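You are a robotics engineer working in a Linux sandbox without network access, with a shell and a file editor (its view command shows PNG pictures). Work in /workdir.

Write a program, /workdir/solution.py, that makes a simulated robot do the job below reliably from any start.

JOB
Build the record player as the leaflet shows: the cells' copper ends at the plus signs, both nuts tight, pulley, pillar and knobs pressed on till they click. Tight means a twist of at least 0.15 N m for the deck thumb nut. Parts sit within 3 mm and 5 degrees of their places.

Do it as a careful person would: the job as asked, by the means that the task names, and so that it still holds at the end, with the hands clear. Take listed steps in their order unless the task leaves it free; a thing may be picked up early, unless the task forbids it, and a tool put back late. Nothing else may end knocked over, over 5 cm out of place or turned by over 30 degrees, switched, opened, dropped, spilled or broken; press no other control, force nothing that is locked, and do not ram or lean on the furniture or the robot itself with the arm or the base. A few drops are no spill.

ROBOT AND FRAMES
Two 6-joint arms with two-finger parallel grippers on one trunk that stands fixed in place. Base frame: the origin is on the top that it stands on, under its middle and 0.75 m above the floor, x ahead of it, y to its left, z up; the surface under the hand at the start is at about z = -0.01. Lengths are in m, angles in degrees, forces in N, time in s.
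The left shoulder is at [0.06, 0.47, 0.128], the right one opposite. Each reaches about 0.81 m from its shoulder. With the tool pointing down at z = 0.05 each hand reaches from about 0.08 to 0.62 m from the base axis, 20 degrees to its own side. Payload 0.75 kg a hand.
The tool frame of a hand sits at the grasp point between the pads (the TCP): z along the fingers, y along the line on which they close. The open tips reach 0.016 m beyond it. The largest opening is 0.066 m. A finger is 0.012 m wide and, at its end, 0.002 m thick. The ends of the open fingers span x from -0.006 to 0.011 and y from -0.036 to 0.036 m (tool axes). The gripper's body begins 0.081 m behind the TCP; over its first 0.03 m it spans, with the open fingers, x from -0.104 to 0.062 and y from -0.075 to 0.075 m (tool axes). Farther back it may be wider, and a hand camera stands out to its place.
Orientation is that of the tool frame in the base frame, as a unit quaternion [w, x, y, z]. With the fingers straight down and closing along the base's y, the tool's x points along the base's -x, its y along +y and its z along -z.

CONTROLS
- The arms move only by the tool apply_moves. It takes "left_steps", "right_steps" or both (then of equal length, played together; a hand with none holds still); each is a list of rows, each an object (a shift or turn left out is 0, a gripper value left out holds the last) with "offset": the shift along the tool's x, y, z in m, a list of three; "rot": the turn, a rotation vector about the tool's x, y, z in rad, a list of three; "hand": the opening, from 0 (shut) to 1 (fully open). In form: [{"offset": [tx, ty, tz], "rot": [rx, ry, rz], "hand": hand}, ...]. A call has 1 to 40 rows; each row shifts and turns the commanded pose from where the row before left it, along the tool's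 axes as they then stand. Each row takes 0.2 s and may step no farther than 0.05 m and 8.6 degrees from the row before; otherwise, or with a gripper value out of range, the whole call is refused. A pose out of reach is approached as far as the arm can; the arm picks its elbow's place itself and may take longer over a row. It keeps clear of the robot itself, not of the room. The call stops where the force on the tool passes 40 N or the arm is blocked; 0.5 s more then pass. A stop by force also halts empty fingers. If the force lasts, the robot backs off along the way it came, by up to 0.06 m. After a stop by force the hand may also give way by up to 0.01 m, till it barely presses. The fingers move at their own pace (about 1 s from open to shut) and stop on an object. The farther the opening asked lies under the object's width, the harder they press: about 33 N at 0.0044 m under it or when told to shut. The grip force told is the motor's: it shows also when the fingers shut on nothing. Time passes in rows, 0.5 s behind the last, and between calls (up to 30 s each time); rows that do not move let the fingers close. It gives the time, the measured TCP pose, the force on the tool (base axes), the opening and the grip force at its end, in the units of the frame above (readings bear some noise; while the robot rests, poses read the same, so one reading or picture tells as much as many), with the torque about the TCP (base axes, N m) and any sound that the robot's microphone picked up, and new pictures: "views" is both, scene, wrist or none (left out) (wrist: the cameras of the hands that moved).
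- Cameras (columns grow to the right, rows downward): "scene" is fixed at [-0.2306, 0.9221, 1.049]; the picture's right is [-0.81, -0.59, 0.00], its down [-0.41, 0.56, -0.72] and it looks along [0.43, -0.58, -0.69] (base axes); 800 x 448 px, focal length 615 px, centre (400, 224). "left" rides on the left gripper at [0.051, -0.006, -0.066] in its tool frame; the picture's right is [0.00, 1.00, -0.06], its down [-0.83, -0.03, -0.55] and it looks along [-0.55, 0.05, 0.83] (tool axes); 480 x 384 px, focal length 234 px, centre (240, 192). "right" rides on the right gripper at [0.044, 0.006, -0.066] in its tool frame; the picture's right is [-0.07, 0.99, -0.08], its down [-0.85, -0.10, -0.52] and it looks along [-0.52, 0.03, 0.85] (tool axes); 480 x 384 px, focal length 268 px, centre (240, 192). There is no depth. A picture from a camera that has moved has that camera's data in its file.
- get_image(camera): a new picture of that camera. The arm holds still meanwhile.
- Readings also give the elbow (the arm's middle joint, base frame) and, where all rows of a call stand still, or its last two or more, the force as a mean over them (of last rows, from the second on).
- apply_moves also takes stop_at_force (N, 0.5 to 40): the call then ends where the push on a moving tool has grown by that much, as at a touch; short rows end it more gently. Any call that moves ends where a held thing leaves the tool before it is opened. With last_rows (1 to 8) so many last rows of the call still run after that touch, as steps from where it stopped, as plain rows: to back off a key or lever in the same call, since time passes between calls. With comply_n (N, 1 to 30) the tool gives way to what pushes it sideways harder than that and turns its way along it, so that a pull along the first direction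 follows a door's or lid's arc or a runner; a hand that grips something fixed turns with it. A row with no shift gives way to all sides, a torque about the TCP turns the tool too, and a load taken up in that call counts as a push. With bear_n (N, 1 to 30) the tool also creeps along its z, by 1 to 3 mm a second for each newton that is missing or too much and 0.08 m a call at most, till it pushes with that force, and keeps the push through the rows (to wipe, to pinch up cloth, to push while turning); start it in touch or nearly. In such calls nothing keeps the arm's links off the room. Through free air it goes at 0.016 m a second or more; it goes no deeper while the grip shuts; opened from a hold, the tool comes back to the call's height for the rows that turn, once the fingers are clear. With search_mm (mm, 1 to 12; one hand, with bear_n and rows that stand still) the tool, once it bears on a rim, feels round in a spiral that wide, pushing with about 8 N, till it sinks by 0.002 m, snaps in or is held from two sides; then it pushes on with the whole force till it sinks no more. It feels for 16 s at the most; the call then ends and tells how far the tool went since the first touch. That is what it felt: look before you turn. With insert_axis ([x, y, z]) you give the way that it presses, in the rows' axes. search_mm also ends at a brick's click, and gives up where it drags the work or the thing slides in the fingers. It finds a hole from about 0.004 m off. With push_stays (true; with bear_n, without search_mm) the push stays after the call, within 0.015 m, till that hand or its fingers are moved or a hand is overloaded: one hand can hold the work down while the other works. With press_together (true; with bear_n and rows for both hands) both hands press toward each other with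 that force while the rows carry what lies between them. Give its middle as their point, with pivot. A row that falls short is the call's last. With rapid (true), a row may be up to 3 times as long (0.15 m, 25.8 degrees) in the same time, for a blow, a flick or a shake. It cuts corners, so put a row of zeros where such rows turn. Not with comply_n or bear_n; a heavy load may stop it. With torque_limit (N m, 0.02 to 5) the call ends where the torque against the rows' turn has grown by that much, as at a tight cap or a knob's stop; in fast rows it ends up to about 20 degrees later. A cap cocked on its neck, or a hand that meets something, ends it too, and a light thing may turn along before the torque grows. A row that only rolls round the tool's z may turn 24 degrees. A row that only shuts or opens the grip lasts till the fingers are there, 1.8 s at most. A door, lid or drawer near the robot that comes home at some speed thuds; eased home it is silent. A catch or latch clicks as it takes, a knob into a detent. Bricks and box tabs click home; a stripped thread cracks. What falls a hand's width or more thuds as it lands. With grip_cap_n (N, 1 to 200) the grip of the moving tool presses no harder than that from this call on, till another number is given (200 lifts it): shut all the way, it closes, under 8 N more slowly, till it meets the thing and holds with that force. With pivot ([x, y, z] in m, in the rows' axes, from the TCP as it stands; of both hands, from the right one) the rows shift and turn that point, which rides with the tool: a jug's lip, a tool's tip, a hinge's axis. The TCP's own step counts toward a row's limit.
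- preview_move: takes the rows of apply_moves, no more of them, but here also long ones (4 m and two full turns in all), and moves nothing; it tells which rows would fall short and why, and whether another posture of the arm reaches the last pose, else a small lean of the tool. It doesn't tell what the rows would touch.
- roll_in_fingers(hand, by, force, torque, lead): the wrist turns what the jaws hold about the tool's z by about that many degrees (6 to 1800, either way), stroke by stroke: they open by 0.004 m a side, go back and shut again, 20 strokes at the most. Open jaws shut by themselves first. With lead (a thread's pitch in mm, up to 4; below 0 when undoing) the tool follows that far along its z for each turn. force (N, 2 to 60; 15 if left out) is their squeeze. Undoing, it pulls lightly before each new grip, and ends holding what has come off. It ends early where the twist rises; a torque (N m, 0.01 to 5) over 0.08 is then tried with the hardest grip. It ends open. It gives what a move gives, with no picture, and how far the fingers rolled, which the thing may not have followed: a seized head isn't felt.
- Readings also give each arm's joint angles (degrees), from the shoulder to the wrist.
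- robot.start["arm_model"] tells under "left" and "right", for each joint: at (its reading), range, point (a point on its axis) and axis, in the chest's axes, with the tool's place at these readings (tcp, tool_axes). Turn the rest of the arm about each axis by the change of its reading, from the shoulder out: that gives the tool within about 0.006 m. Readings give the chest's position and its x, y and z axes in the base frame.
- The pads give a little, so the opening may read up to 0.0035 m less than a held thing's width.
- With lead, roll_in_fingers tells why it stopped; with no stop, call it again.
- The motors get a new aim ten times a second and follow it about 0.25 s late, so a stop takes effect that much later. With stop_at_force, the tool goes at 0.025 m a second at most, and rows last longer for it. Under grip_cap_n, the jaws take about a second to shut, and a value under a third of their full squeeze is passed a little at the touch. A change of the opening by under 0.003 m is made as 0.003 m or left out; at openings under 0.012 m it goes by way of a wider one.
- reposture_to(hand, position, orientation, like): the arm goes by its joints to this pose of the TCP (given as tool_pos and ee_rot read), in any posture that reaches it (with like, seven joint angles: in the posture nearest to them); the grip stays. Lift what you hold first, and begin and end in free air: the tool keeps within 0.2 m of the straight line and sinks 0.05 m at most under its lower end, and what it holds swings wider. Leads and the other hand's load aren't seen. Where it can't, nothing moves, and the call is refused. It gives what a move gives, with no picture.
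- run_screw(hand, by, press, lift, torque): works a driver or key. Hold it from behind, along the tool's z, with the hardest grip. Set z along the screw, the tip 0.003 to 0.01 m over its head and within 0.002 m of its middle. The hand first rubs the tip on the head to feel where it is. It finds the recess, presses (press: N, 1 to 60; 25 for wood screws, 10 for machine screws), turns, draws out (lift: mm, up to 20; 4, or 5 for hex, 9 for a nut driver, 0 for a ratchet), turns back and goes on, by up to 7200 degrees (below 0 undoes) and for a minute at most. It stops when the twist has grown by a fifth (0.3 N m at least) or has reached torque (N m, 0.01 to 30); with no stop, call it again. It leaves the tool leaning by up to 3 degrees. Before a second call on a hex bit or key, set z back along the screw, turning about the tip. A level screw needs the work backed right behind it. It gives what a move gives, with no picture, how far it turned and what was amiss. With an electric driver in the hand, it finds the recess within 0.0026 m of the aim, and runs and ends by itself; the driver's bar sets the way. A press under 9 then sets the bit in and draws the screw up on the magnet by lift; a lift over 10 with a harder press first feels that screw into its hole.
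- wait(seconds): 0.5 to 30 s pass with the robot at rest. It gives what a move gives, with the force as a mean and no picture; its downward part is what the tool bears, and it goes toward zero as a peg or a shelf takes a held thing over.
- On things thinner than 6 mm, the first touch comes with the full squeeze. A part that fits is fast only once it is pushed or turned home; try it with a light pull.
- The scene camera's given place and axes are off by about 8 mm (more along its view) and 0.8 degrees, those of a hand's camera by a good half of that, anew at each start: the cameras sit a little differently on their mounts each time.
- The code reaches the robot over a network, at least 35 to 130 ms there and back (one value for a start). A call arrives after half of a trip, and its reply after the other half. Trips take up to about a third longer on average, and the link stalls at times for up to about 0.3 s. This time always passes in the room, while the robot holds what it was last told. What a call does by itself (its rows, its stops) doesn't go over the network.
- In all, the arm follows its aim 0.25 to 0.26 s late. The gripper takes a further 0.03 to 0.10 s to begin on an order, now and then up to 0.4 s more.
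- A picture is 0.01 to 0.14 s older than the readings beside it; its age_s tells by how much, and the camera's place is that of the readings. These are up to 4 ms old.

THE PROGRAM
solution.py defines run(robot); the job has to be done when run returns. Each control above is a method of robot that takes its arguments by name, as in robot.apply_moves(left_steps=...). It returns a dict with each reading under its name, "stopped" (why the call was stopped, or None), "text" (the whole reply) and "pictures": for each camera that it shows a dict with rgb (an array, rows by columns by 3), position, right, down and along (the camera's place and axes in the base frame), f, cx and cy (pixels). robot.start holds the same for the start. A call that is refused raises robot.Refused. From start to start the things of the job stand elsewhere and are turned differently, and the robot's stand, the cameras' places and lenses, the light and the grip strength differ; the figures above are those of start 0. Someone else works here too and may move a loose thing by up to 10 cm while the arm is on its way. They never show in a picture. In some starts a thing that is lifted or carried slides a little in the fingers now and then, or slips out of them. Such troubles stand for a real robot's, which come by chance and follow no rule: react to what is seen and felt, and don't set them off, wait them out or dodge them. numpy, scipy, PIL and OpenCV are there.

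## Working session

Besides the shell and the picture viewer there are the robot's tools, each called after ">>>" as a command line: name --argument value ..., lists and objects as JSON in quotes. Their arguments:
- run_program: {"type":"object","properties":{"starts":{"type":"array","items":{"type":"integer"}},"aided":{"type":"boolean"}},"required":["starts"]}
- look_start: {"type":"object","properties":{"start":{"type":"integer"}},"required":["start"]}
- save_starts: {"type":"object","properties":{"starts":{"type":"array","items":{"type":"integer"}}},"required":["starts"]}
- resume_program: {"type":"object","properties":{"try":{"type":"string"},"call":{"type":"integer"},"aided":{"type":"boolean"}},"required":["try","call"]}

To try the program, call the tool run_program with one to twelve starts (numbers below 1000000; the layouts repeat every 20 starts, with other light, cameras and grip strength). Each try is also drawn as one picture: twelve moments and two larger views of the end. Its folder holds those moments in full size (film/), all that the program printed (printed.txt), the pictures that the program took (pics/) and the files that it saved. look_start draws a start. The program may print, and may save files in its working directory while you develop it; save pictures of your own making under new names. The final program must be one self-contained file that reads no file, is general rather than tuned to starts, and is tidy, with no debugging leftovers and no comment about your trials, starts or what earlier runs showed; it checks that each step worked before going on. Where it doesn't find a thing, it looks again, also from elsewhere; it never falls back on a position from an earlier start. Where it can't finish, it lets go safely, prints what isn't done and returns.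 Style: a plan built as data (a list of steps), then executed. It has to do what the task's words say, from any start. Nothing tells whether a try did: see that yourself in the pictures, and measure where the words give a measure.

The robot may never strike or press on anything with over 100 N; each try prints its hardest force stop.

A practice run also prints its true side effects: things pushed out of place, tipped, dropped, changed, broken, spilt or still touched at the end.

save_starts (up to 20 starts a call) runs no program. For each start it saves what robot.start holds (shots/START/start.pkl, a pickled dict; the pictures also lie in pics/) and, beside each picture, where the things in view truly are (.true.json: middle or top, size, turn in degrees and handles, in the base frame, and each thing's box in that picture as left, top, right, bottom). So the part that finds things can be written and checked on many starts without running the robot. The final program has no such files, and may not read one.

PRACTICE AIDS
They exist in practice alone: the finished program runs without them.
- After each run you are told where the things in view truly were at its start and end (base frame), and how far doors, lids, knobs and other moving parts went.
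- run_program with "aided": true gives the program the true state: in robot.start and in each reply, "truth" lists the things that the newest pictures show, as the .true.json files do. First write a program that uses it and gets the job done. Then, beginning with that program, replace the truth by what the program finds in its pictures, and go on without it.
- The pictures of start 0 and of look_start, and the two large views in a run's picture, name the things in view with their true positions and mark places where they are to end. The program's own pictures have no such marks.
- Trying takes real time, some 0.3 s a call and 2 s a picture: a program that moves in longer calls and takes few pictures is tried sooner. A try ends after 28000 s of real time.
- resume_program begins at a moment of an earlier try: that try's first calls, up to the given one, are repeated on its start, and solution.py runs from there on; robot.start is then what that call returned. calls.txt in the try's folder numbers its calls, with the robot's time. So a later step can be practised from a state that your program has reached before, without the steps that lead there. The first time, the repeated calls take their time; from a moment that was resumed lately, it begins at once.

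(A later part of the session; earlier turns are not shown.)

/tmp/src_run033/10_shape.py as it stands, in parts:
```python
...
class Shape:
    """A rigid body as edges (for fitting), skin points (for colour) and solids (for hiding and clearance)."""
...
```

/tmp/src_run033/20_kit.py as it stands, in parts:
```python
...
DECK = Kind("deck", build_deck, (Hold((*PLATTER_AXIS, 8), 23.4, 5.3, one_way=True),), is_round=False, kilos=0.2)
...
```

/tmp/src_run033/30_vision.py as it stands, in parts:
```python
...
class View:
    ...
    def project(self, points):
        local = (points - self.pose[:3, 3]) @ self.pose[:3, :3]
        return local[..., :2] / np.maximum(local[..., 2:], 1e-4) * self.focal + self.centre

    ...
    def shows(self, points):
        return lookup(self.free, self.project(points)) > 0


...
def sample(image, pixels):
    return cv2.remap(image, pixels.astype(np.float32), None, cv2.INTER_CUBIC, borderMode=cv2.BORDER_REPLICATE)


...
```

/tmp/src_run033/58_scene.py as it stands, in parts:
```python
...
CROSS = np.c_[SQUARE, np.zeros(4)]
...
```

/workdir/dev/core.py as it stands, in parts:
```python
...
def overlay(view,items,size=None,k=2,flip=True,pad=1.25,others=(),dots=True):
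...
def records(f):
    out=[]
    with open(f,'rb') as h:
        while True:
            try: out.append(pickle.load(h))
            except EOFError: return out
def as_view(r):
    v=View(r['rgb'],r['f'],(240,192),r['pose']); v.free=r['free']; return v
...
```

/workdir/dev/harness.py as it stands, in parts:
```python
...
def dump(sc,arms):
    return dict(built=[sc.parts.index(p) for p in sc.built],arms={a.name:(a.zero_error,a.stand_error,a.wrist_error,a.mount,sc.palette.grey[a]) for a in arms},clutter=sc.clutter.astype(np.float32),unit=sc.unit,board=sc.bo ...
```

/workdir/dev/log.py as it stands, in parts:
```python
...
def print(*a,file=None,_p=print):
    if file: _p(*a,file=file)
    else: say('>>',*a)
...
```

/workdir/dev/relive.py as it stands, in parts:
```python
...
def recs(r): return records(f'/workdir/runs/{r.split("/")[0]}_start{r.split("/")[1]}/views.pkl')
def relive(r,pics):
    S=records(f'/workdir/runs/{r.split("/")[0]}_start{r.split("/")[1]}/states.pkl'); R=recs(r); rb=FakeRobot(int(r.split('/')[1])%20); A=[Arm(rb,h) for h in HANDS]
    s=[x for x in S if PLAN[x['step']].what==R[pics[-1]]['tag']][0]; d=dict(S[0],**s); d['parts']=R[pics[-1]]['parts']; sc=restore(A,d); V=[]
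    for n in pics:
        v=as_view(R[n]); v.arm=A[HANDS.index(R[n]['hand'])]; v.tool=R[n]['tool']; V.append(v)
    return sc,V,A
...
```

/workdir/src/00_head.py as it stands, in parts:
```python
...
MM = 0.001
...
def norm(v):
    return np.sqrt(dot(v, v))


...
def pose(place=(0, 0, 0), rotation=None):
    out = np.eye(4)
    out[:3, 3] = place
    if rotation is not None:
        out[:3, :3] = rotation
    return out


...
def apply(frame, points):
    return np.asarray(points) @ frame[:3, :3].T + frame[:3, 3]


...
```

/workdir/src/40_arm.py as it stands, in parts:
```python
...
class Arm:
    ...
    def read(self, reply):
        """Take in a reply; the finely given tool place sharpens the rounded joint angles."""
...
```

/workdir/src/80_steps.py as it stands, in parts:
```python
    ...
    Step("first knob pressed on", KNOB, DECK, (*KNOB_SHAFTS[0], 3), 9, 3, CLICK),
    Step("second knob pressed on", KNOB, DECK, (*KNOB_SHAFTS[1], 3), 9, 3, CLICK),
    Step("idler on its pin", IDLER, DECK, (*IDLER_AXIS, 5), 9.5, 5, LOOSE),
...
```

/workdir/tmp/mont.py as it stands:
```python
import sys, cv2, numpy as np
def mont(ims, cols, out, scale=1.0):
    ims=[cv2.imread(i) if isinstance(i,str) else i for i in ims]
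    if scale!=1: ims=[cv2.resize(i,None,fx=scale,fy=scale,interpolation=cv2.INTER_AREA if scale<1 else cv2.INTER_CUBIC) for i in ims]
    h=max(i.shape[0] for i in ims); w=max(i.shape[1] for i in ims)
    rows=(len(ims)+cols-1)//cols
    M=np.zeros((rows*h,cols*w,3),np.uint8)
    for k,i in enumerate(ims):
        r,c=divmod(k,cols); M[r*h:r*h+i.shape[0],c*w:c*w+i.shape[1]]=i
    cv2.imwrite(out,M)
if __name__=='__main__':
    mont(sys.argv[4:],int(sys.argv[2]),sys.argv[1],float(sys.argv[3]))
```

```bash
cd /workdir && cat dev/relive.py dev/show.py dev/log.py dev/harness.py full.py dev/lg.sh; bash dev/lg.sh 034/60 4 80 170
```

```text
exec(open('/workdir/dev/core.py').read()); exec(open('/workdir/dev/harness.py').read())
import functools
@functools.cache
def recs(r): return records(f'/workdir/runs/{r.split("/")[0]}_start{r.split("/")[1]}/views.pkl')
def relive(r,pics):
    S=records(f'/workdir/runs/{r.split("/")[0]}_start{r.split("/")[1]}/states.pkl'); R=recs(r); rb=FakeRobot(int(r.split('/')[1])%20); A=[Arm(rb,h) for h in HANDS]
    s=[x for x in S if PLAN[x['step']].what==R[pics[-1]]['tag']][0]; d=dict(S[0],**s); d['parts']=R[pics[-1]]['parts']; sc=restore(A,d); V=[]
    for n in pics:
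        v=as_view(R[n]); v.arm=A[HANDS.index(R[n]['hand'])]; v.tool=R[n]['tool']; V.append(v)
    return sc,V,A
def part_of(sc,name,v): return min((p for p in sc.parts if p.kind.name.startswith(name)),key=lambda p:norm(p.middle-apply(v.tool,(0,0,.06))))
def surveyed(r):
    sc,_,A=relive(r,(36,)); V=[]
    for R in recs(r)[:36]:
        v=as_view(R); v.arm=a=A[HANDS.index(R['hand'])]; v.tool=a.tool_at(R['joints']); v.pose=v.tool@a.mount; V.append(v)
    return sc,V,A
exec(open('/workdir/dev/core.py').read())
# usage: show.py cols size  run:pic[:kind] ...   (kind: crop on that part; "-" no overlay)
import functools
@functools.cache
def recs(r): return records(glob.glob(f'/workdir/runs/{r.split("/")[0]}_start{r.split("/")[1]}/views.pkl')[0])
def draw(spec,size):
    r,n,*k=spec.split(':'); R=recs(r)[int(n)]; v=as_view(R); v.rgb=(255*(v.rgb/255)**.7).astype(np.uint8); k=k[0] if k else ''
    items=[(nm,KN[nm].build(Shape(R['unit']/MM)),p) for nm,p in R['parts'] or []]
    if R['held']: items.insert(0,(R['held'],KN[R['held']].build(Shape(R['unit']/MM)),R['tool']@R['grip']))
    items.sort(key=lambda i:(not i[0].startswith(k.strip('-+') or '?'),norm(apply(i[2],i[1].middle)-R['tool'][:3,3])))
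    it=[i[1:] for i in items]
    if k.endswith('+'): return cv2.putText(overlay(v,[i[1:] for i in items if i[0].startswith(k[:-1])][:1],k=size/384),spec,(3,14),0,.45,(0,255,255))
    if k.strip('-'): it=it[:1]
    if k.strip('-'):
        im=overlay(v,it,size,pad=1.7,dots='-' not in k)
    else: im=overlay(v,it,k=size/384,dots='-' not in k)
    return cv2.putText(im,spec,(3,14),0,.45,(0,255,255))
if __name__=='__main__': mont([draw(s,int(sys.argv[2])) for s in sys.argv[3:]],int(sys.argv[1]),'/workdir/tmp/a.png')
import sys
CTX=dict(ref=None,tag='',n=0,t=0,b=None,pic=-1)
def mm(v): return '['+' '.join('%.1f'%x for x in np.ravel(v)/MM)+']'
def nn(v): return '['+' '.join('%.1f'%x for x in np.ravel(v))+']'
class Tap:
    def __init__(s,r): s.r=r; s.start=r.start; s.Refused=r.Refused
    def __getattr__(s,k):
        def f(**a):
            CTX['n']+=1; rep=getattr(s.r,k)(**a); CTX['t']=rep.get('t',CTX['t'])
            if rep.get('truth'): CTX['truth']=rep['truth']
            if k!='get_image':
                odd=[l for l in rep['text'].splitlines() if not l.startswith(('left_','right_','left joints','right joints','chest','t:','truth','{','Moved','Done','moved'))and l.strip()]
                for l in odd:
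                    key=''.join(c for c in l if not c.isdigit())
                    if 'heard' in l.lower() or 'click' in l or rep['stopped'] or key not in CTX: say('   TEXT',l.replace('; the commanded pose is now the measured one','')[:200]); CTX[key]=1
            return rep
        return f
def wrapm(cls,name,after=None,before=None):
    old=getattr(cls,name)
    def f(*a,**k):
        s=None
        try: s=before(*a,**k) if before else None
        except Exception as e: say('HOOK',name,repr(e))
        r=old(*a,**k)
        try: after and after(s,r,*a,**k)
        except Exception as e: say('HOOK',name,repr(e))
        return r
    setattr(cls,name,f)
_fit=fit_shape
def fit_shape(*a,**k):
    CTX['fit']=r=_fit(*a,**k); CTX['best']=max(CTX.get('best',0),r.support); return r
_rec=recognise
def recognise(*a,**k):
    r=_rec(*a,**k); CTX['score']=r[0]; return r
def _pic(s,v,arm):
    b=CTX['b']; CTX['pic']+=1
    keep(CTX['tag'],v,joints=v.joints,held=arm.held and arm.held.kind.name,grip=arm.grip,truth=CTX.get('truth'),unit=b.scene and b.scene.unit,parts=b.scene and [(p.kind.name,p.pose) for p in b.scene.parts])
wrapm(Arm,'picture',_pic)
def _nudge(s,r,arm,aims,force=0):
    if CTX['ref'] is not None: say('      c',mm(arm.tool[:3,3]-CTX['ref'][:3,3]),('+' if np.ndim(aims)==1 else '')+'%.0f'%force,'%.0f'%arm.force[2])
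wrapm(Arm,'nudge',_nudge)
def _b(self,arm,mouth,*a): CTX['ref']=mouth; CTX['pecks']=0
for _n in ('peck','run_up'): wrapm(Builder,_n,lambda s,r,*a:CTX.update(pecks=CTX.get('pecks',0)+1))
wrapm(Builder,'feel_in',lambda s,r,self,arm,mouth,*a:say('  IN' if r else '  NOT IN','pecks',CTX['pecks'],'at',mm(arm.tool[:3,3]-mouth[:3,3]),'lean %.0f'%(angle(mouth[:3,2],-EZ)/DEG)),_b)
def _adv0(arm,*a):
    if CTX['ref'] is None: CTX['ref']=arm.tool
    return arm.tool,arm.clicks
def _adv1(s,r,arm,goal,limit=TOUCH,way=-EZ):
    if sys._getframe(2).f_code.co_name in ('press','tamp'): say('  bore',limit,'click' if arm.clicks>s[1] else '','went %.1f left %.1f F %.0f'%((arm.tool-s[0])[:3,3]@way/MM,r/MM,-arm.force@way))
wrapm(Arm,'lower',_adv1,_adv0)
wrapm(Handler,'travel',None,lambda *a,**k:CTX.update(ref=None))
wrapm(Scene,'measure',lambda s,r,self,part,*a:say('  measure',part.kind.name,'' if r else 'FAILED','%.2f'%(CTX['best'] if part.kind in OUTLINES else CTX['score']),'moved',mm(part.middle-s),'tilt %.0f'%(angle(part.pose[:3,2],EZ)/DEG),'pic',CTX['pic']),lambda self,part,*a:(CTX.update(best=0),part.middle)[1])
wrapm(Scene,'find_again',lambda s,r,self,part,*a:say('  find_again',part.kind.name,r,'moved',mm(part.middle-s),'pic',CTX['pic']),lambda self,part,*a:part.middle)
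wrapm(Builder,'rise',lambda s,r,self,step,part:r is not None and (say('  rise %.1f'%(r/MM)),tell(self,part.kind.name)))
wrapm(Handler,'follow_up',lambda s,r,self,arm,part,*a:say('    follow',mm(part.middle-s),'%.2f'%CTX['fit'].support,'pic',CTX['pic']),lambda self,arm,part,*a:part.middle)
wrapm(Handler,'pick',lambda s,r,self,arm,part,hold,grip:say('  picked',arm.name,'lean %.0f'%(angle(arm.tool[:3,2],-EZ)/DEG),'off',mm((arm.grip@grip)[:3,3]),'w %.1f/%.1f %.0fN'%(arm.opening/MM,hold.width*self.scene.unit/MM,arm.squeeze)))
wrapm(Handler,'put_down',None,lambda self,arm,where:say('  put down at',mm(where[:3,3]),'tilt %.0f'%(angle(where[:3,2],EZ)/DEG)))
wrapm(Handler,'check_grip',lambda s,r,self,arm,view:say('    grip moved',mm(apply(arm.grip,np.multiply(arm.hold.middle,self.scene.unit))-apply(s,np.multiply(arm.hold.middle,self.scene.unit))),nn(rotvec(arm.grip[:3,:3]@s[:3,:3].T)/DEG),'pic',CTX['pic']),lambda self,arm,view:arm.grip)
wrapm(Scene,'sight',lambda s,r,self,th,views:say('    sight',th.kind.name,'%.2f'%CTX['fit'].support,mm(apply(th.pose@inverse(s)-np.eye(4),views[0].tool[:3,3]))),lambda self,th,views:th.pose)
def _step(self,step):
    CTX['tag']=step.what; say('STEP',PLAN.index(step),step.what,'call',CTX['n'],'t',CTX['t'],'real %d'%(time.time()-CTX.setdefault('t0',time.time())))
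    d=dump(self.scene,self.arms)
    if 'dumped' in CTX: del d['odds'],d['clutter']
    CTX['dumped']=1
    with open('states.pkl','ab') as f: pickle.dump(dict(d,step=PLAN.index(step),call=CTX['n']),f)
wrapm(Builder,'carry_out',None,_step)
_send2=Arm.send
def send(self,aims,*a,**k):
    try: _send2(self,aims,*a,**k)
    finally:
        if 'torque_limit' in k or CTX.get('tightening'): say('      n roll %.1f twist %.2f'%(self.joints[5]/DEG,self.twist),nn(self.force),'w%.1f %.0fN'%(self.opening/MM,self.squeeze),mm(apply(self.tool,BETWEEN_PADS)))
Arm.send=send
wrapm(Builder,'tighten',lambda s,r,self,arm,nut,last,idle,*a:(say('  tighten %.2f idle %.2f'%(r,idle),'after %.0f deg'%((arm.joints[5]-s)/DEG),'x %.1f w %.1f'%((apply(inverse(arm.tool),nut.middle)[0]-PAD_MIDDLE)/MM,arm.opening/MM)),CTX.update(tightening=0)),lambda self,arm,*a:(CTX.update(tightening=1),arm.joints[5])[1])
wrapm(Handler,'__init__',None,lambda self,r:CTX.update(b=self))
def print(*a,file=None,_p=print):
    if file: _p(*a,file=file)
    else: say('>>',*a)
def which_start(robot):
    return next(n for n in range(20) if np.allclose(pickle.load(open(f'/workdir/shots/{n}/start.pkl','rb'))['left_tool_pos'],robot.start['left_tool_pos'],atol=3e-4))
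def tell(b,name,arm=None):
    if arm: arm.picture()
    T=CTX.get('truth') or []; c=[t for t in T if 'case' in t['name']] or CTX.get('case'); CTX['case']=c
    for t in T:
        if t['name'].endswith({'knob':'cap','deck':'plate','idler':'wheel'}.get(name,name)) and c and norm(np.subtract(t['centre'],c[0]['centre']))<.16:
            M=inverse(pose(np.r_[c[0]['centre'][:2],c[0]['foot_top_z'][0]],turn(EZ*c[0]['yaw']*DEG)))
            say('  truth',name,nn(apply(M,t['centre'])/b.scene.unit),'tilt',t['tilt'],'yaw',t['yaw'],'case',c[0]['centre'][:2],c[0]['yaw'])
import pickle, time
np.set_printoptions(precision=2,suppress=True,linewidth=200)
def say(*a):
    with open('out.txt','a') as f: print(*a,file=f)
def restore(arms,d):
    sc=Scene.__new__(Scene); s=d['unit']/MM; sc.unit=d['unit']; K={k.name:k for k in KINDS+(CASE,DECK)}
    sc.shapes={k:k.build(Shape(s,max(2.0,k.mark[3]/20))) for k in KINDS}
    sc.parts=[Thing(K[n],sc.shapes.get(K[n]) or K[n].build(Shape(s)),p) for n,p in d['parts']]; sc.case,sc.deck=sc.parts[:2]
    sc.board=Thing(BOARD,BOARD.build(Shape(s)),d['board']); sc.table=sc.board.pose[2,3]-12*sc.unit
    L=Shape(); L.solids=d['leaf'][0]; sc.fixtures=[sc.board,Thing(None,L,d['leaf'][1]),robot_body(arms)]
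    sc.palette=Palette.__new__(Palette); sc.palette.odds=d['odds'].astype(np.float32); sc.palette.grey={}
    for a in arms: a.zero_error,a.stand_error,a.wrist_error,a.mount,sc.palette.grey[a]=d['arms'][a.name]
    sc.clutter=d.get('clutter'); sc.built=[sc.parts[i] for i in d.get('built',[0])]
    sc.outlooks={}
    for a in arms:
        o=a.opening; a.opening=FULL_OPENING; v=HandView(a,a.robot.start['pictures'][a.name]); a.opening=o; sc.outlooks[a]=v.seen_from(v.tool)
    return sc
_send=Arm.send
def send(self,aims,*a,**k):
    q0,a0=self.joints,self.aim
    try: _send(self,aims,*a,**k)
    finally:
        with open('moves.pkl','ab') as f: pickle.dump((self.name,q0,a0,np.array(aims),self.joints,self.force,self.torque,self.opening,self.squeeze,k),f)
Arm.send=send
def keep(tag,view,**extra):
    with open('views.pkl','ab') as f: pickle.dump(dict(tag=tag,hand=view.arm.name,rgb=view.rgb,f=view.focal,pose=view.pose,tool=view.tool,free=view.free,opening=view.opening,**extra),f)
def dump(sc,arms):
    return dict(built=[sc.parts.index(p) for p in sc.built],arms={a.name:(a.zero_error,a.stand_error,a.wrist_error,a.mount,sc.palette.grey[a]) for a in arms},clutter=sc.clutter.astype(np.float32),unit=sc.unit,board=sc.board.pose,leaf=(sc.fixtures[1].shape.solids,sc.fixtures[1].pose),parts=[(p.kind.name,p.pose) for p in sc.parts],odds=sc.palette.odds.astype(np.float16))
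_run=run
def run(robot):
    _run(Tap(robot)); say('END',CTX['n'],'t',CTX['t'],'cpu %d'%time.process_time())
#!/bin/bash
# lg.sh run/start step [maxlines] [width]
r=${1%/*}; s=${1#*/}
sed -n "/^STEP $2 /,/^STEP $(($2+1)) /p" /workdir/runs/${r}_start$s/out.txt | awk '/^      [cn]/{printf "%s; ", substr($0,9); next}{print}' | head -${3:-40} | cut -c1-${4:-700}
STEP 4 deck over the studs call 262 t 524.8 real 520
  measure deck  0.83 moved [0.1 0.4 -0.3] tilt 0 pic 71
    follow [0.4 -0.2 -0.1] 0.80 pic 72
  picked left lean 1 off [-0.1 0.0 0.7] w 22.4/22.7 33N
    grip moved [2.3 -0.0 -0.8] [-0.3 -11.3 0.2] pic 73
    sight case 0.00 [0.0 0.0 -0.0]
    grip moved [-0.8 -0.2 1.1] [0.1 -1.3 -9.9] pic 74
    sight case 0.00 [0.0 0.0 -0.0]
[1.2 1.1 4.3] 0 6; [1.1 1.1 4.2] 0 8; [0.9 1.3 3.6] 0 10; [1.3 1.0 3.6] 0 -1; [1.3 1.0 3.5] 0 8; [1.3 0.7 3.8] 0 -0; [1.5 0.6 3.8] +2 0; [1.7 0.4 3.7] +2 8; [-0.8 -0.4 3.
    grip moved [-1.4 0.2 0.5] [0.1 -9.6 1.9] pic 75
    sight case 0.00 [0.0 0.0 -0.0]
[-9.9 8.3 -7.8] 0 14;    TEXT stops so far: 1, the hardest at 55 N
   TEXT stopped in row 3 (left hand): the force on the tool passed its limit at 55 N (the readings are from after the stop)
>> deck over the studs: stopped in row 3 (left hand): the force on the tool passed its limit at 55 N (the readings are from after the stop); the commanded pose is now the
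  put down at [391.7 376.2 13.2] tilt 0
    grip moved [-2.7 0.2 -0.7] [0.2 -0.7 0.1] pic 76
[-0.2 0.4 -2.8] 0 2; [-0.5 0.5 -3.8] 0 9; [-0.3 0.5 -4.0] 0 11; [-0.3 0.5 -3.8] 0 4;   measure case  0.68 moved [-0.2 0.3 -0.1] tilt 0 pic 78
  measure deck FAILED 0.17 moved [0.0 0.0 0.0] tilt 0 pic 80
  find_again deck True moved [5.0 9.2 2.5] pic 84
  measure deck  0.77 moved [0.5 -0.1 -0.1] tilt 0 pic 86
    follow [0.3 -0.0 -0.4] 0.35 pic 87
  picked left lean 0 off [0.3 -0.0 -0.2] w 22.5/22.7 33N
   TEXT stops so far: 1, the hardest at 55 N
   TEXT stopped in row 17 (left hand): the held thing left the tool
>> deck over the studs: stopped in row 17 (left hand): the held thing left the tool; the commanded pose is now the measured one; looking again
  measure case  0.62 moved [-0.1 -0.2 0.1] tilt 0 pic 89
  find_again deck False moved [0.0 0.0 0.0] pic 93
  find_again deck False moved [0.0 0.0 0.0] pic 129
>> deck over the studs: the deck is lost; looking again
  measure case  0.62 moved [0.1 -0.0 0.0] tilt 0 pic 131
  measure deck FAILED 0.06 moved [0.0 0.0 0.0] tilt 1 pic 133
  find_again deck False moved [0.0 0.0 0.0] pic 137
  find_again deck False moved [0.0 0.0 0.0] pic 173
>> deck over the studs: the deck is lost; looking again
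  measure case  0.63 moved [-0.2 -0.1 -0.1] tilt 0 pic 175
  find_again deck False moved [0.0 0.0 0.0] pic 179
  find_again deck False moved [0.0 0.0 0.0] pic 215
>> deck over the studs: the deck is lost; looking again
  measure case  0.62 moved [0.0 -0.1 0.2] tilt 0 pic 217
  measure deck FAILED 0.08 moved [0.0 0.0 0.0] tilt 1 pic 219
  find_again deck False moved [0.0 0.0 0.0] pic 223
  find_again deck False moved [0.0 0.0 0.0] pic 259
>> deck over the studs: the deck is lost; looking again
  measure case  0.62 moved [-0.2 -0.0 -0.1] tilt 0 pic 261
  find_again deck False moved [0.0 0.0 0.0] pic 265
  find_again deck False moved [0.0 0.0 0.0] pic 301
>> deck over the studs: the deck is lost; looking again
  measure case  0.63 moved [0.2 0.1 0.2] tilt 0 pic 303
  measure deck FAILED 0.08 moved [0.0 0.0 0.0] tilt 1 pic 305
  find_again deck False moved [0.0 0.0 0.0] pic 309
  find_again deck False moved [0.0 0.0 0.0] pic 345
>> deck over the studs: the deck is lost; looking again
  measure case  0.63 moved [0.2 0.1 -0.2] tilt 0 pic 347
  find_again deck False moved [0.0 0.0 0.0] pic 351
  find_again deck False moved [0.0 0.0 0.0] pic 387
>> deck over the studs: the deck is lost; looking again
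  measure case  0.63 moved [-0.2 -0.0 0.1] tilt 0 pic 389
  measure deck FAILED 0.09 moved [0.0 0.0 0.0] tilt 1 pic 391
  find_again deck False moved [0.0 0.0 0.0] pic 395
  find_again deck False moved [0.0 0.0 0.0] pic 431
>> deck over the studs: the deck is lost; looking again
  measure case  0.63 moved [0.1 -0.1 -0.1] tilt 0 pic 433
  find_again deck False moved [0.0 0.0 0.0] pic 437
  find_again deck False moved [0.0 0.0 0.0] pic 473
>> deck over the studs: the deck is lost; looking again
  measure case  0.63 moved [-0.1 -0.0 -0.0] tilt 0 pic 475
  measure deck FAILED 0.08 moved [0.0 0.0 0.0] tilt 1 pic 477
  find_again deck False moved [0.0 0.0 0.0] pic 481
  find_again deck False moved [0.0 0.0 0.0] pic 517
>> deck over the studs: the deck is lost; looking again
  measure case  0.63 moved [-0.0 0.1 0.1] tilt 0 pic 519
  find_again deck False moved [0.0 0.0 0.0] pic 523
  find_again deck False moved [0.0 0.0 0.0] pic 559
>> deck over the studs: the deck is lost; looking again
  measure case  0.63 moved [0.3 -0.1 0.0] tilt 0 pic 561
  measure deck FAILED 0.08 moved [0.0 0.0 0.0] tilt 1 pic 563
  find_again deck False moved [0.0 0.0 0.0] pic 567
  find_again deck False moved [0.0 0.0 0.0] pic 603
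>> deck over the studs: the deck is lost; looking again
>> Gave up: the deck would not go home. Not done: deck over the studs; first nut tight; second nut tight; pillar pressed in; pulley pressed on; first knob pressed on; sec
```

```bash
cd /workdir && python3 dev/show.py 3 480 034/60:70 034/60:71 034/60:72 034/60:73 034/60:74 034/60:75 && echo ok
```

```text
ok
```

View /workdir/tmp/a.png

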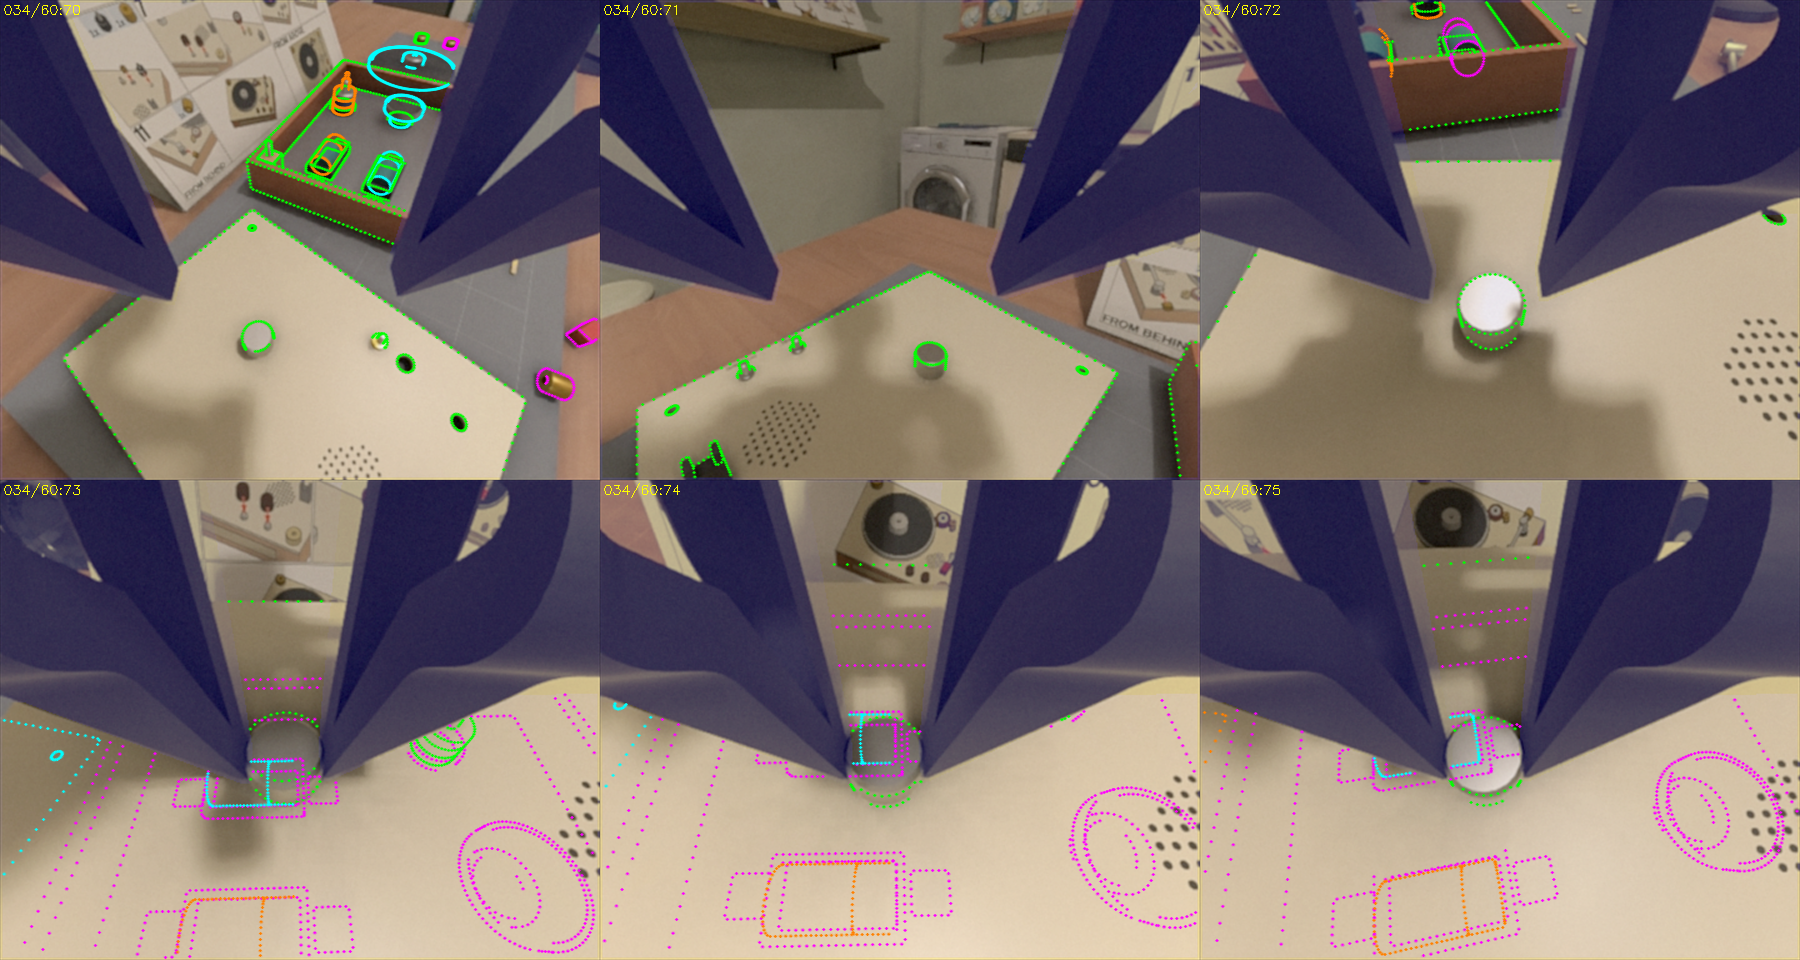

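```bash
cd /workdir && cat dev/core.py && cat > tmp/d1.py <<'E'
exec(open('/workdir/dev/relive.py').read())
R=recs('034/60')
ims=[]
for n in (73,74,75,76):
    r=R[n]; v=as_view(r); sh=DECK.build(Shape(r['unit']/MM))
    ims.append(overlay(v,[(sh,r['tool']@R[73]['grip'])],k=1.8))
mont(ims,2,'tmp/a.png')
E
python3 tmp/d1.py
```

```text
import glob,sys,pickle,json,time,os
sys.path[:0]=['/workdir/tmp']
from mont import mont
for f in sorted(glob.glob('/workdir/src/*.py')): exec(compile(open(f).read(),f,'exec'),globals())
np.set_printoptions(precision=2,suppress=True,linewidth=200)
def truth(st):
    seen={}
    for c in ['scene','left','right']:
        for t in json.load(open(f'/workdir/shots/{st%20}/pics/000_{c}.true.json'))['things']: seen[(t['name'],tuple(t['centre']))]=t
    return list(seen.values())
def overlay(view,items,size=None,k=2,flip=True,pad=1.25,others=(),dots=True):
    pts=[]
    for sh,T in items:
        i,p,n,w=visible_outline(view,sh,T,others); pts.append(view.project(apply(T,p)))
    H,W=view.rgb.shape[:2]
    if size and len(pts[0]):
        lo,hi=pts[0].min(0),pts[0].max(0); c=(lo+hi)/2; k=size/((hi-lo).max()*pad+6); out=(size,size)
    elif size: c=np.array([W-1,H-1])/2; k=size/W; out=(size,size)
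    else: c=np.array([W-1,H-1])/2; out=(int(W*k),int(H*k))
    s=-k if flip else k; o=(np.array(out)-1)/2-s*c
    src=view.rgb[...,::-1].copy(); src[...,0]=np.where(view.free>0,src[...,0],src[...,0]//2+60)
    im=cv2.warpAffine(src,np.array([[s,0,o[0]],[0,s,o[1]]]),out,flags=cv2.INTER_CUBIC)
    for P,col in zip(pts if dots else [],itertools.cycle([(0,255,0),(255,0,255),(255,255,0),(0,128,255)])):
        for u in P*s+o: cv2.circle(im,tuple((u*16).astype(int)),14,col,-1,cv2.LINE_AA,4)
    return im
class FakeRobot:
    def preview_move(s,**k): pass
    def __init__(s,st): s.start=pickle.load(open(f'/workdir/shots/{st}/start.pkl','rb'))
def load_survey(st):
    rb=FakeRobot(st); arms={h:Arm(rb,h) for h in HANDS}; views=[]
    f=sorted(glob.glob(f'/workdir/runs/*_start{st}/survey.pkl'))[-1]
    for h,q,o,p,t in pickle.load(open(f,'rb')):
        a=arms[h]; a.joints,a.opening=q,o
        v=HandView(a,p); v.given=pose(p['position'],np.transpose([p['right'],p['down'],p['along']])); views.append(v)
    return rb,arms,views
def load_cal(st):
    rb,arms,views=load_survey(st); c,pts=pickle.load(open(f'/workdir/tmp/cal{st}.pkl','rb'))
    for h in HANDS: arms[h].zero_error,arms[h].mount=c[h]
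    for v in views: v.place()
    return rb,arms,views,pts
def ortho(views,z,step=.0015,x=(.68,0),y=(.56,-.56),far=.45):
    g=np.stack(np.meshgrid(np.arange(*x,-step),np.arange(*y,-step),[z],indexing='ij'),-1)[:,:,0].astype(np.float32); S=[]
    for v in views:
        u=v.project(g); im=sample(v.rgb,u).astype(np.float16); im[(lookup(v.free,u)==0)|(norm(g-v.pose[:3,3])>far)]=np.nan; S.append(im)
    S=np.sort(np.array(S),0); n=np.isfinite(S).sum(0)
    return np.nan_to_num(np.take_along_axis(S,(n//2)[None],0)[0]).astype(np.uint8)[...,::-1].copy()
NAMES={'record player case':CASE,'deck plate':DECK,'turntable motor':MOTOR,'small loudspeaker':SPEAKER,'baby cell':CELL,'idler wheel':IDLER,'turntable platter':PLATTER,'tone arm':TONE_ARM,'counterweight':WEIGHT,'deck thumb nut':NUT,'motor pulley':PULLEY,'tone arm pillar':PILLAR,'push-on control cap':KNOB}
def truth_map(T,case):
    c=[t for t in T if t['name']=='record player case'][0]
    return case@inverse(pose(np.r_[c['centre'][:2],c['foot_top_z'][0]],turn(EZ*c['yaw']*DEG)))
def records(f):
    out=[]
    with open(f,'rb') as h:
        while True:
            try: out.append(pickle.load(h))
            except EOFError: return out
def as_view(r):
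    v=View(r['rgb'],r['f'],(240,192),r['pose']); v.free=r['free']; return v
KN={k.name:k for k in KINDS+(CASE,DECK)}
def misfits(views,plates):
    out=[]
    for v in views:
        o=[]
        for th in plates:
            i,p,n,w=visible_outline(v,th.shape,th.pose,[x for x in plates[:2] if x is not th],5)
            if len(p)>8:
                off,cl=find_edges(v,v.project(apply(th.pose,p)),n,5); o.append((n,off,cl*w))
        x=np.zeros(2)
        if o:
            n,off,w=(np.concatenate(c) for c in zip(*o))
            for k in range(6):
                W=w/(1+((off-n@x)/1)**2)**2; x=np.linalg.solve(n.T@(n*W[:,None])+np.eye(2)*.3,n.T@(W*off))
        out.append(norm(x))
    return np.array(out)
```

View /workdir/tmp/a.png

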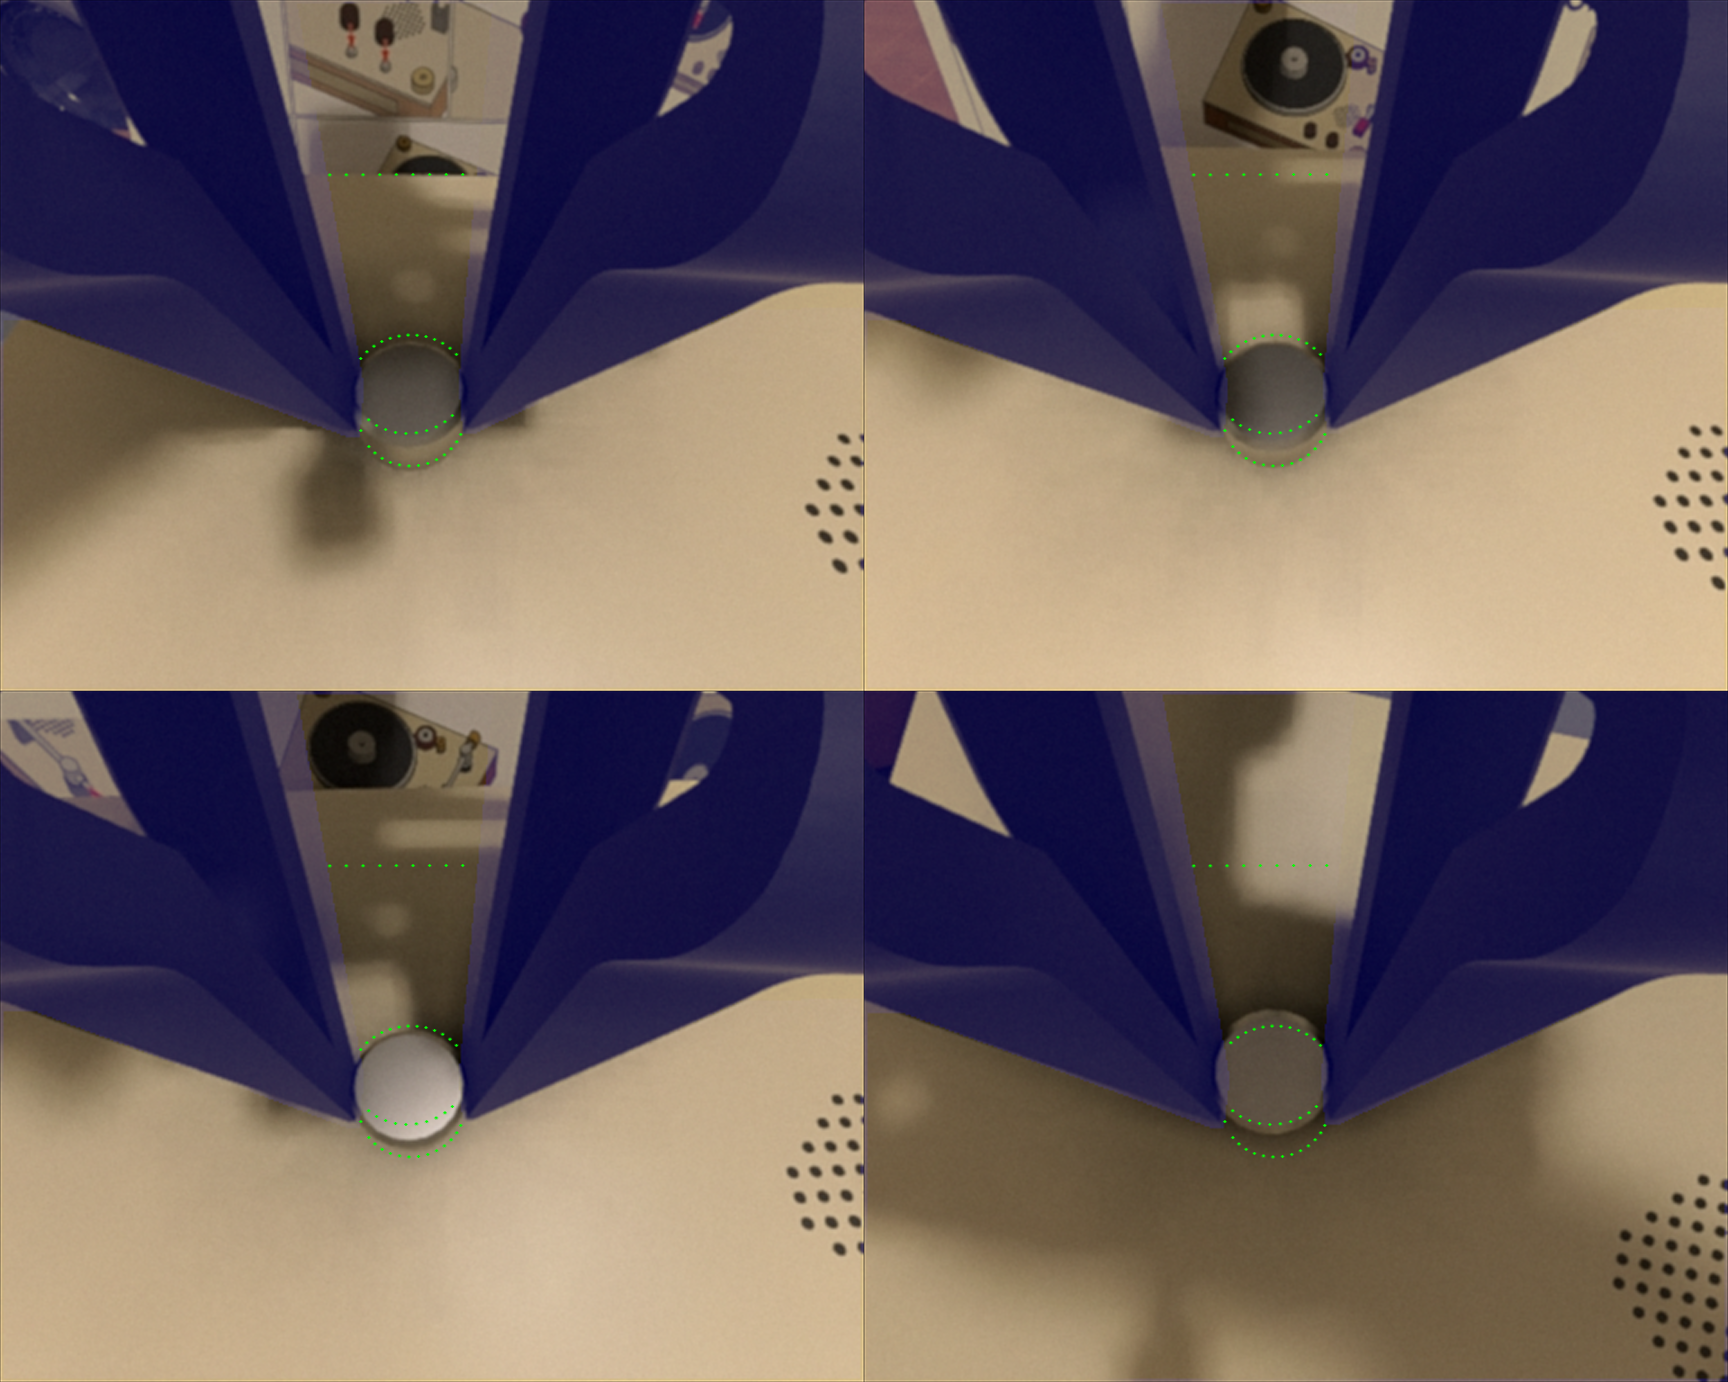

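```bash
cd /workdir && cat > tmp/d2.py <<'E'
exec(open('/workdir/dev/relive.py').read())
import glob
out=[];hand=[]
for d in sorted(glob.glob('runs/03[0-4]_start*')+glob.glob('runs/02[6-9]_start*')):
    if not os.path.exists(d+'/views.pkl'): continue
    R=records(d+'/views.pkl')
    for n,r in enumerate(R):
        if r.get('held')=='deck': hand.append(dict(r,name=d[5:].replace('_start','/')+':%d'%n,truth=None))
        if r.get('held')=='tone arm': hand.append(dict(r,name=d[5:].replace('_start','/')+':%d'%n,truth=None))
        if not r.get('parts') or not r['tag'].startswith(('first knob','second knob','first nut','pillar')): continue
        T=r['parts'][1][1]; v=as_view(r)
        c=apply(T,(np.array([70,-20,0])+26*CROSS)*r['unit'])
        if v.shows(c).all() and norm(c.mean(0)-v.pose[:3,3])<.16: out.append(dict(r,name=d+':%d'%n,truth=None))
print(len(out),len(hand))
pickle.dump(out,open('tmp/grille.pkl','wb')); pickle.dump(hand,open('tmp/inhand.pkl','wb'))
ims=[]
for r in out[::max(1,len(out)//12)][:12]:
    v=as_view(r); T=r['parts'][1][1]
    g=np.stack(np.meshgrid(np.arange(-35,35,.15)+70,np.arange(35,-35,-.15)-20,[0.]),-1)[:,:,0]*r['unit']
    ims.append(sample(v.rgb,v.project(apply(T,g)))[...,::-1].copy())
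mont(ims,4,'tmp/a.png')
E
python3 tmp/d2.py
```

```text
27 118
```

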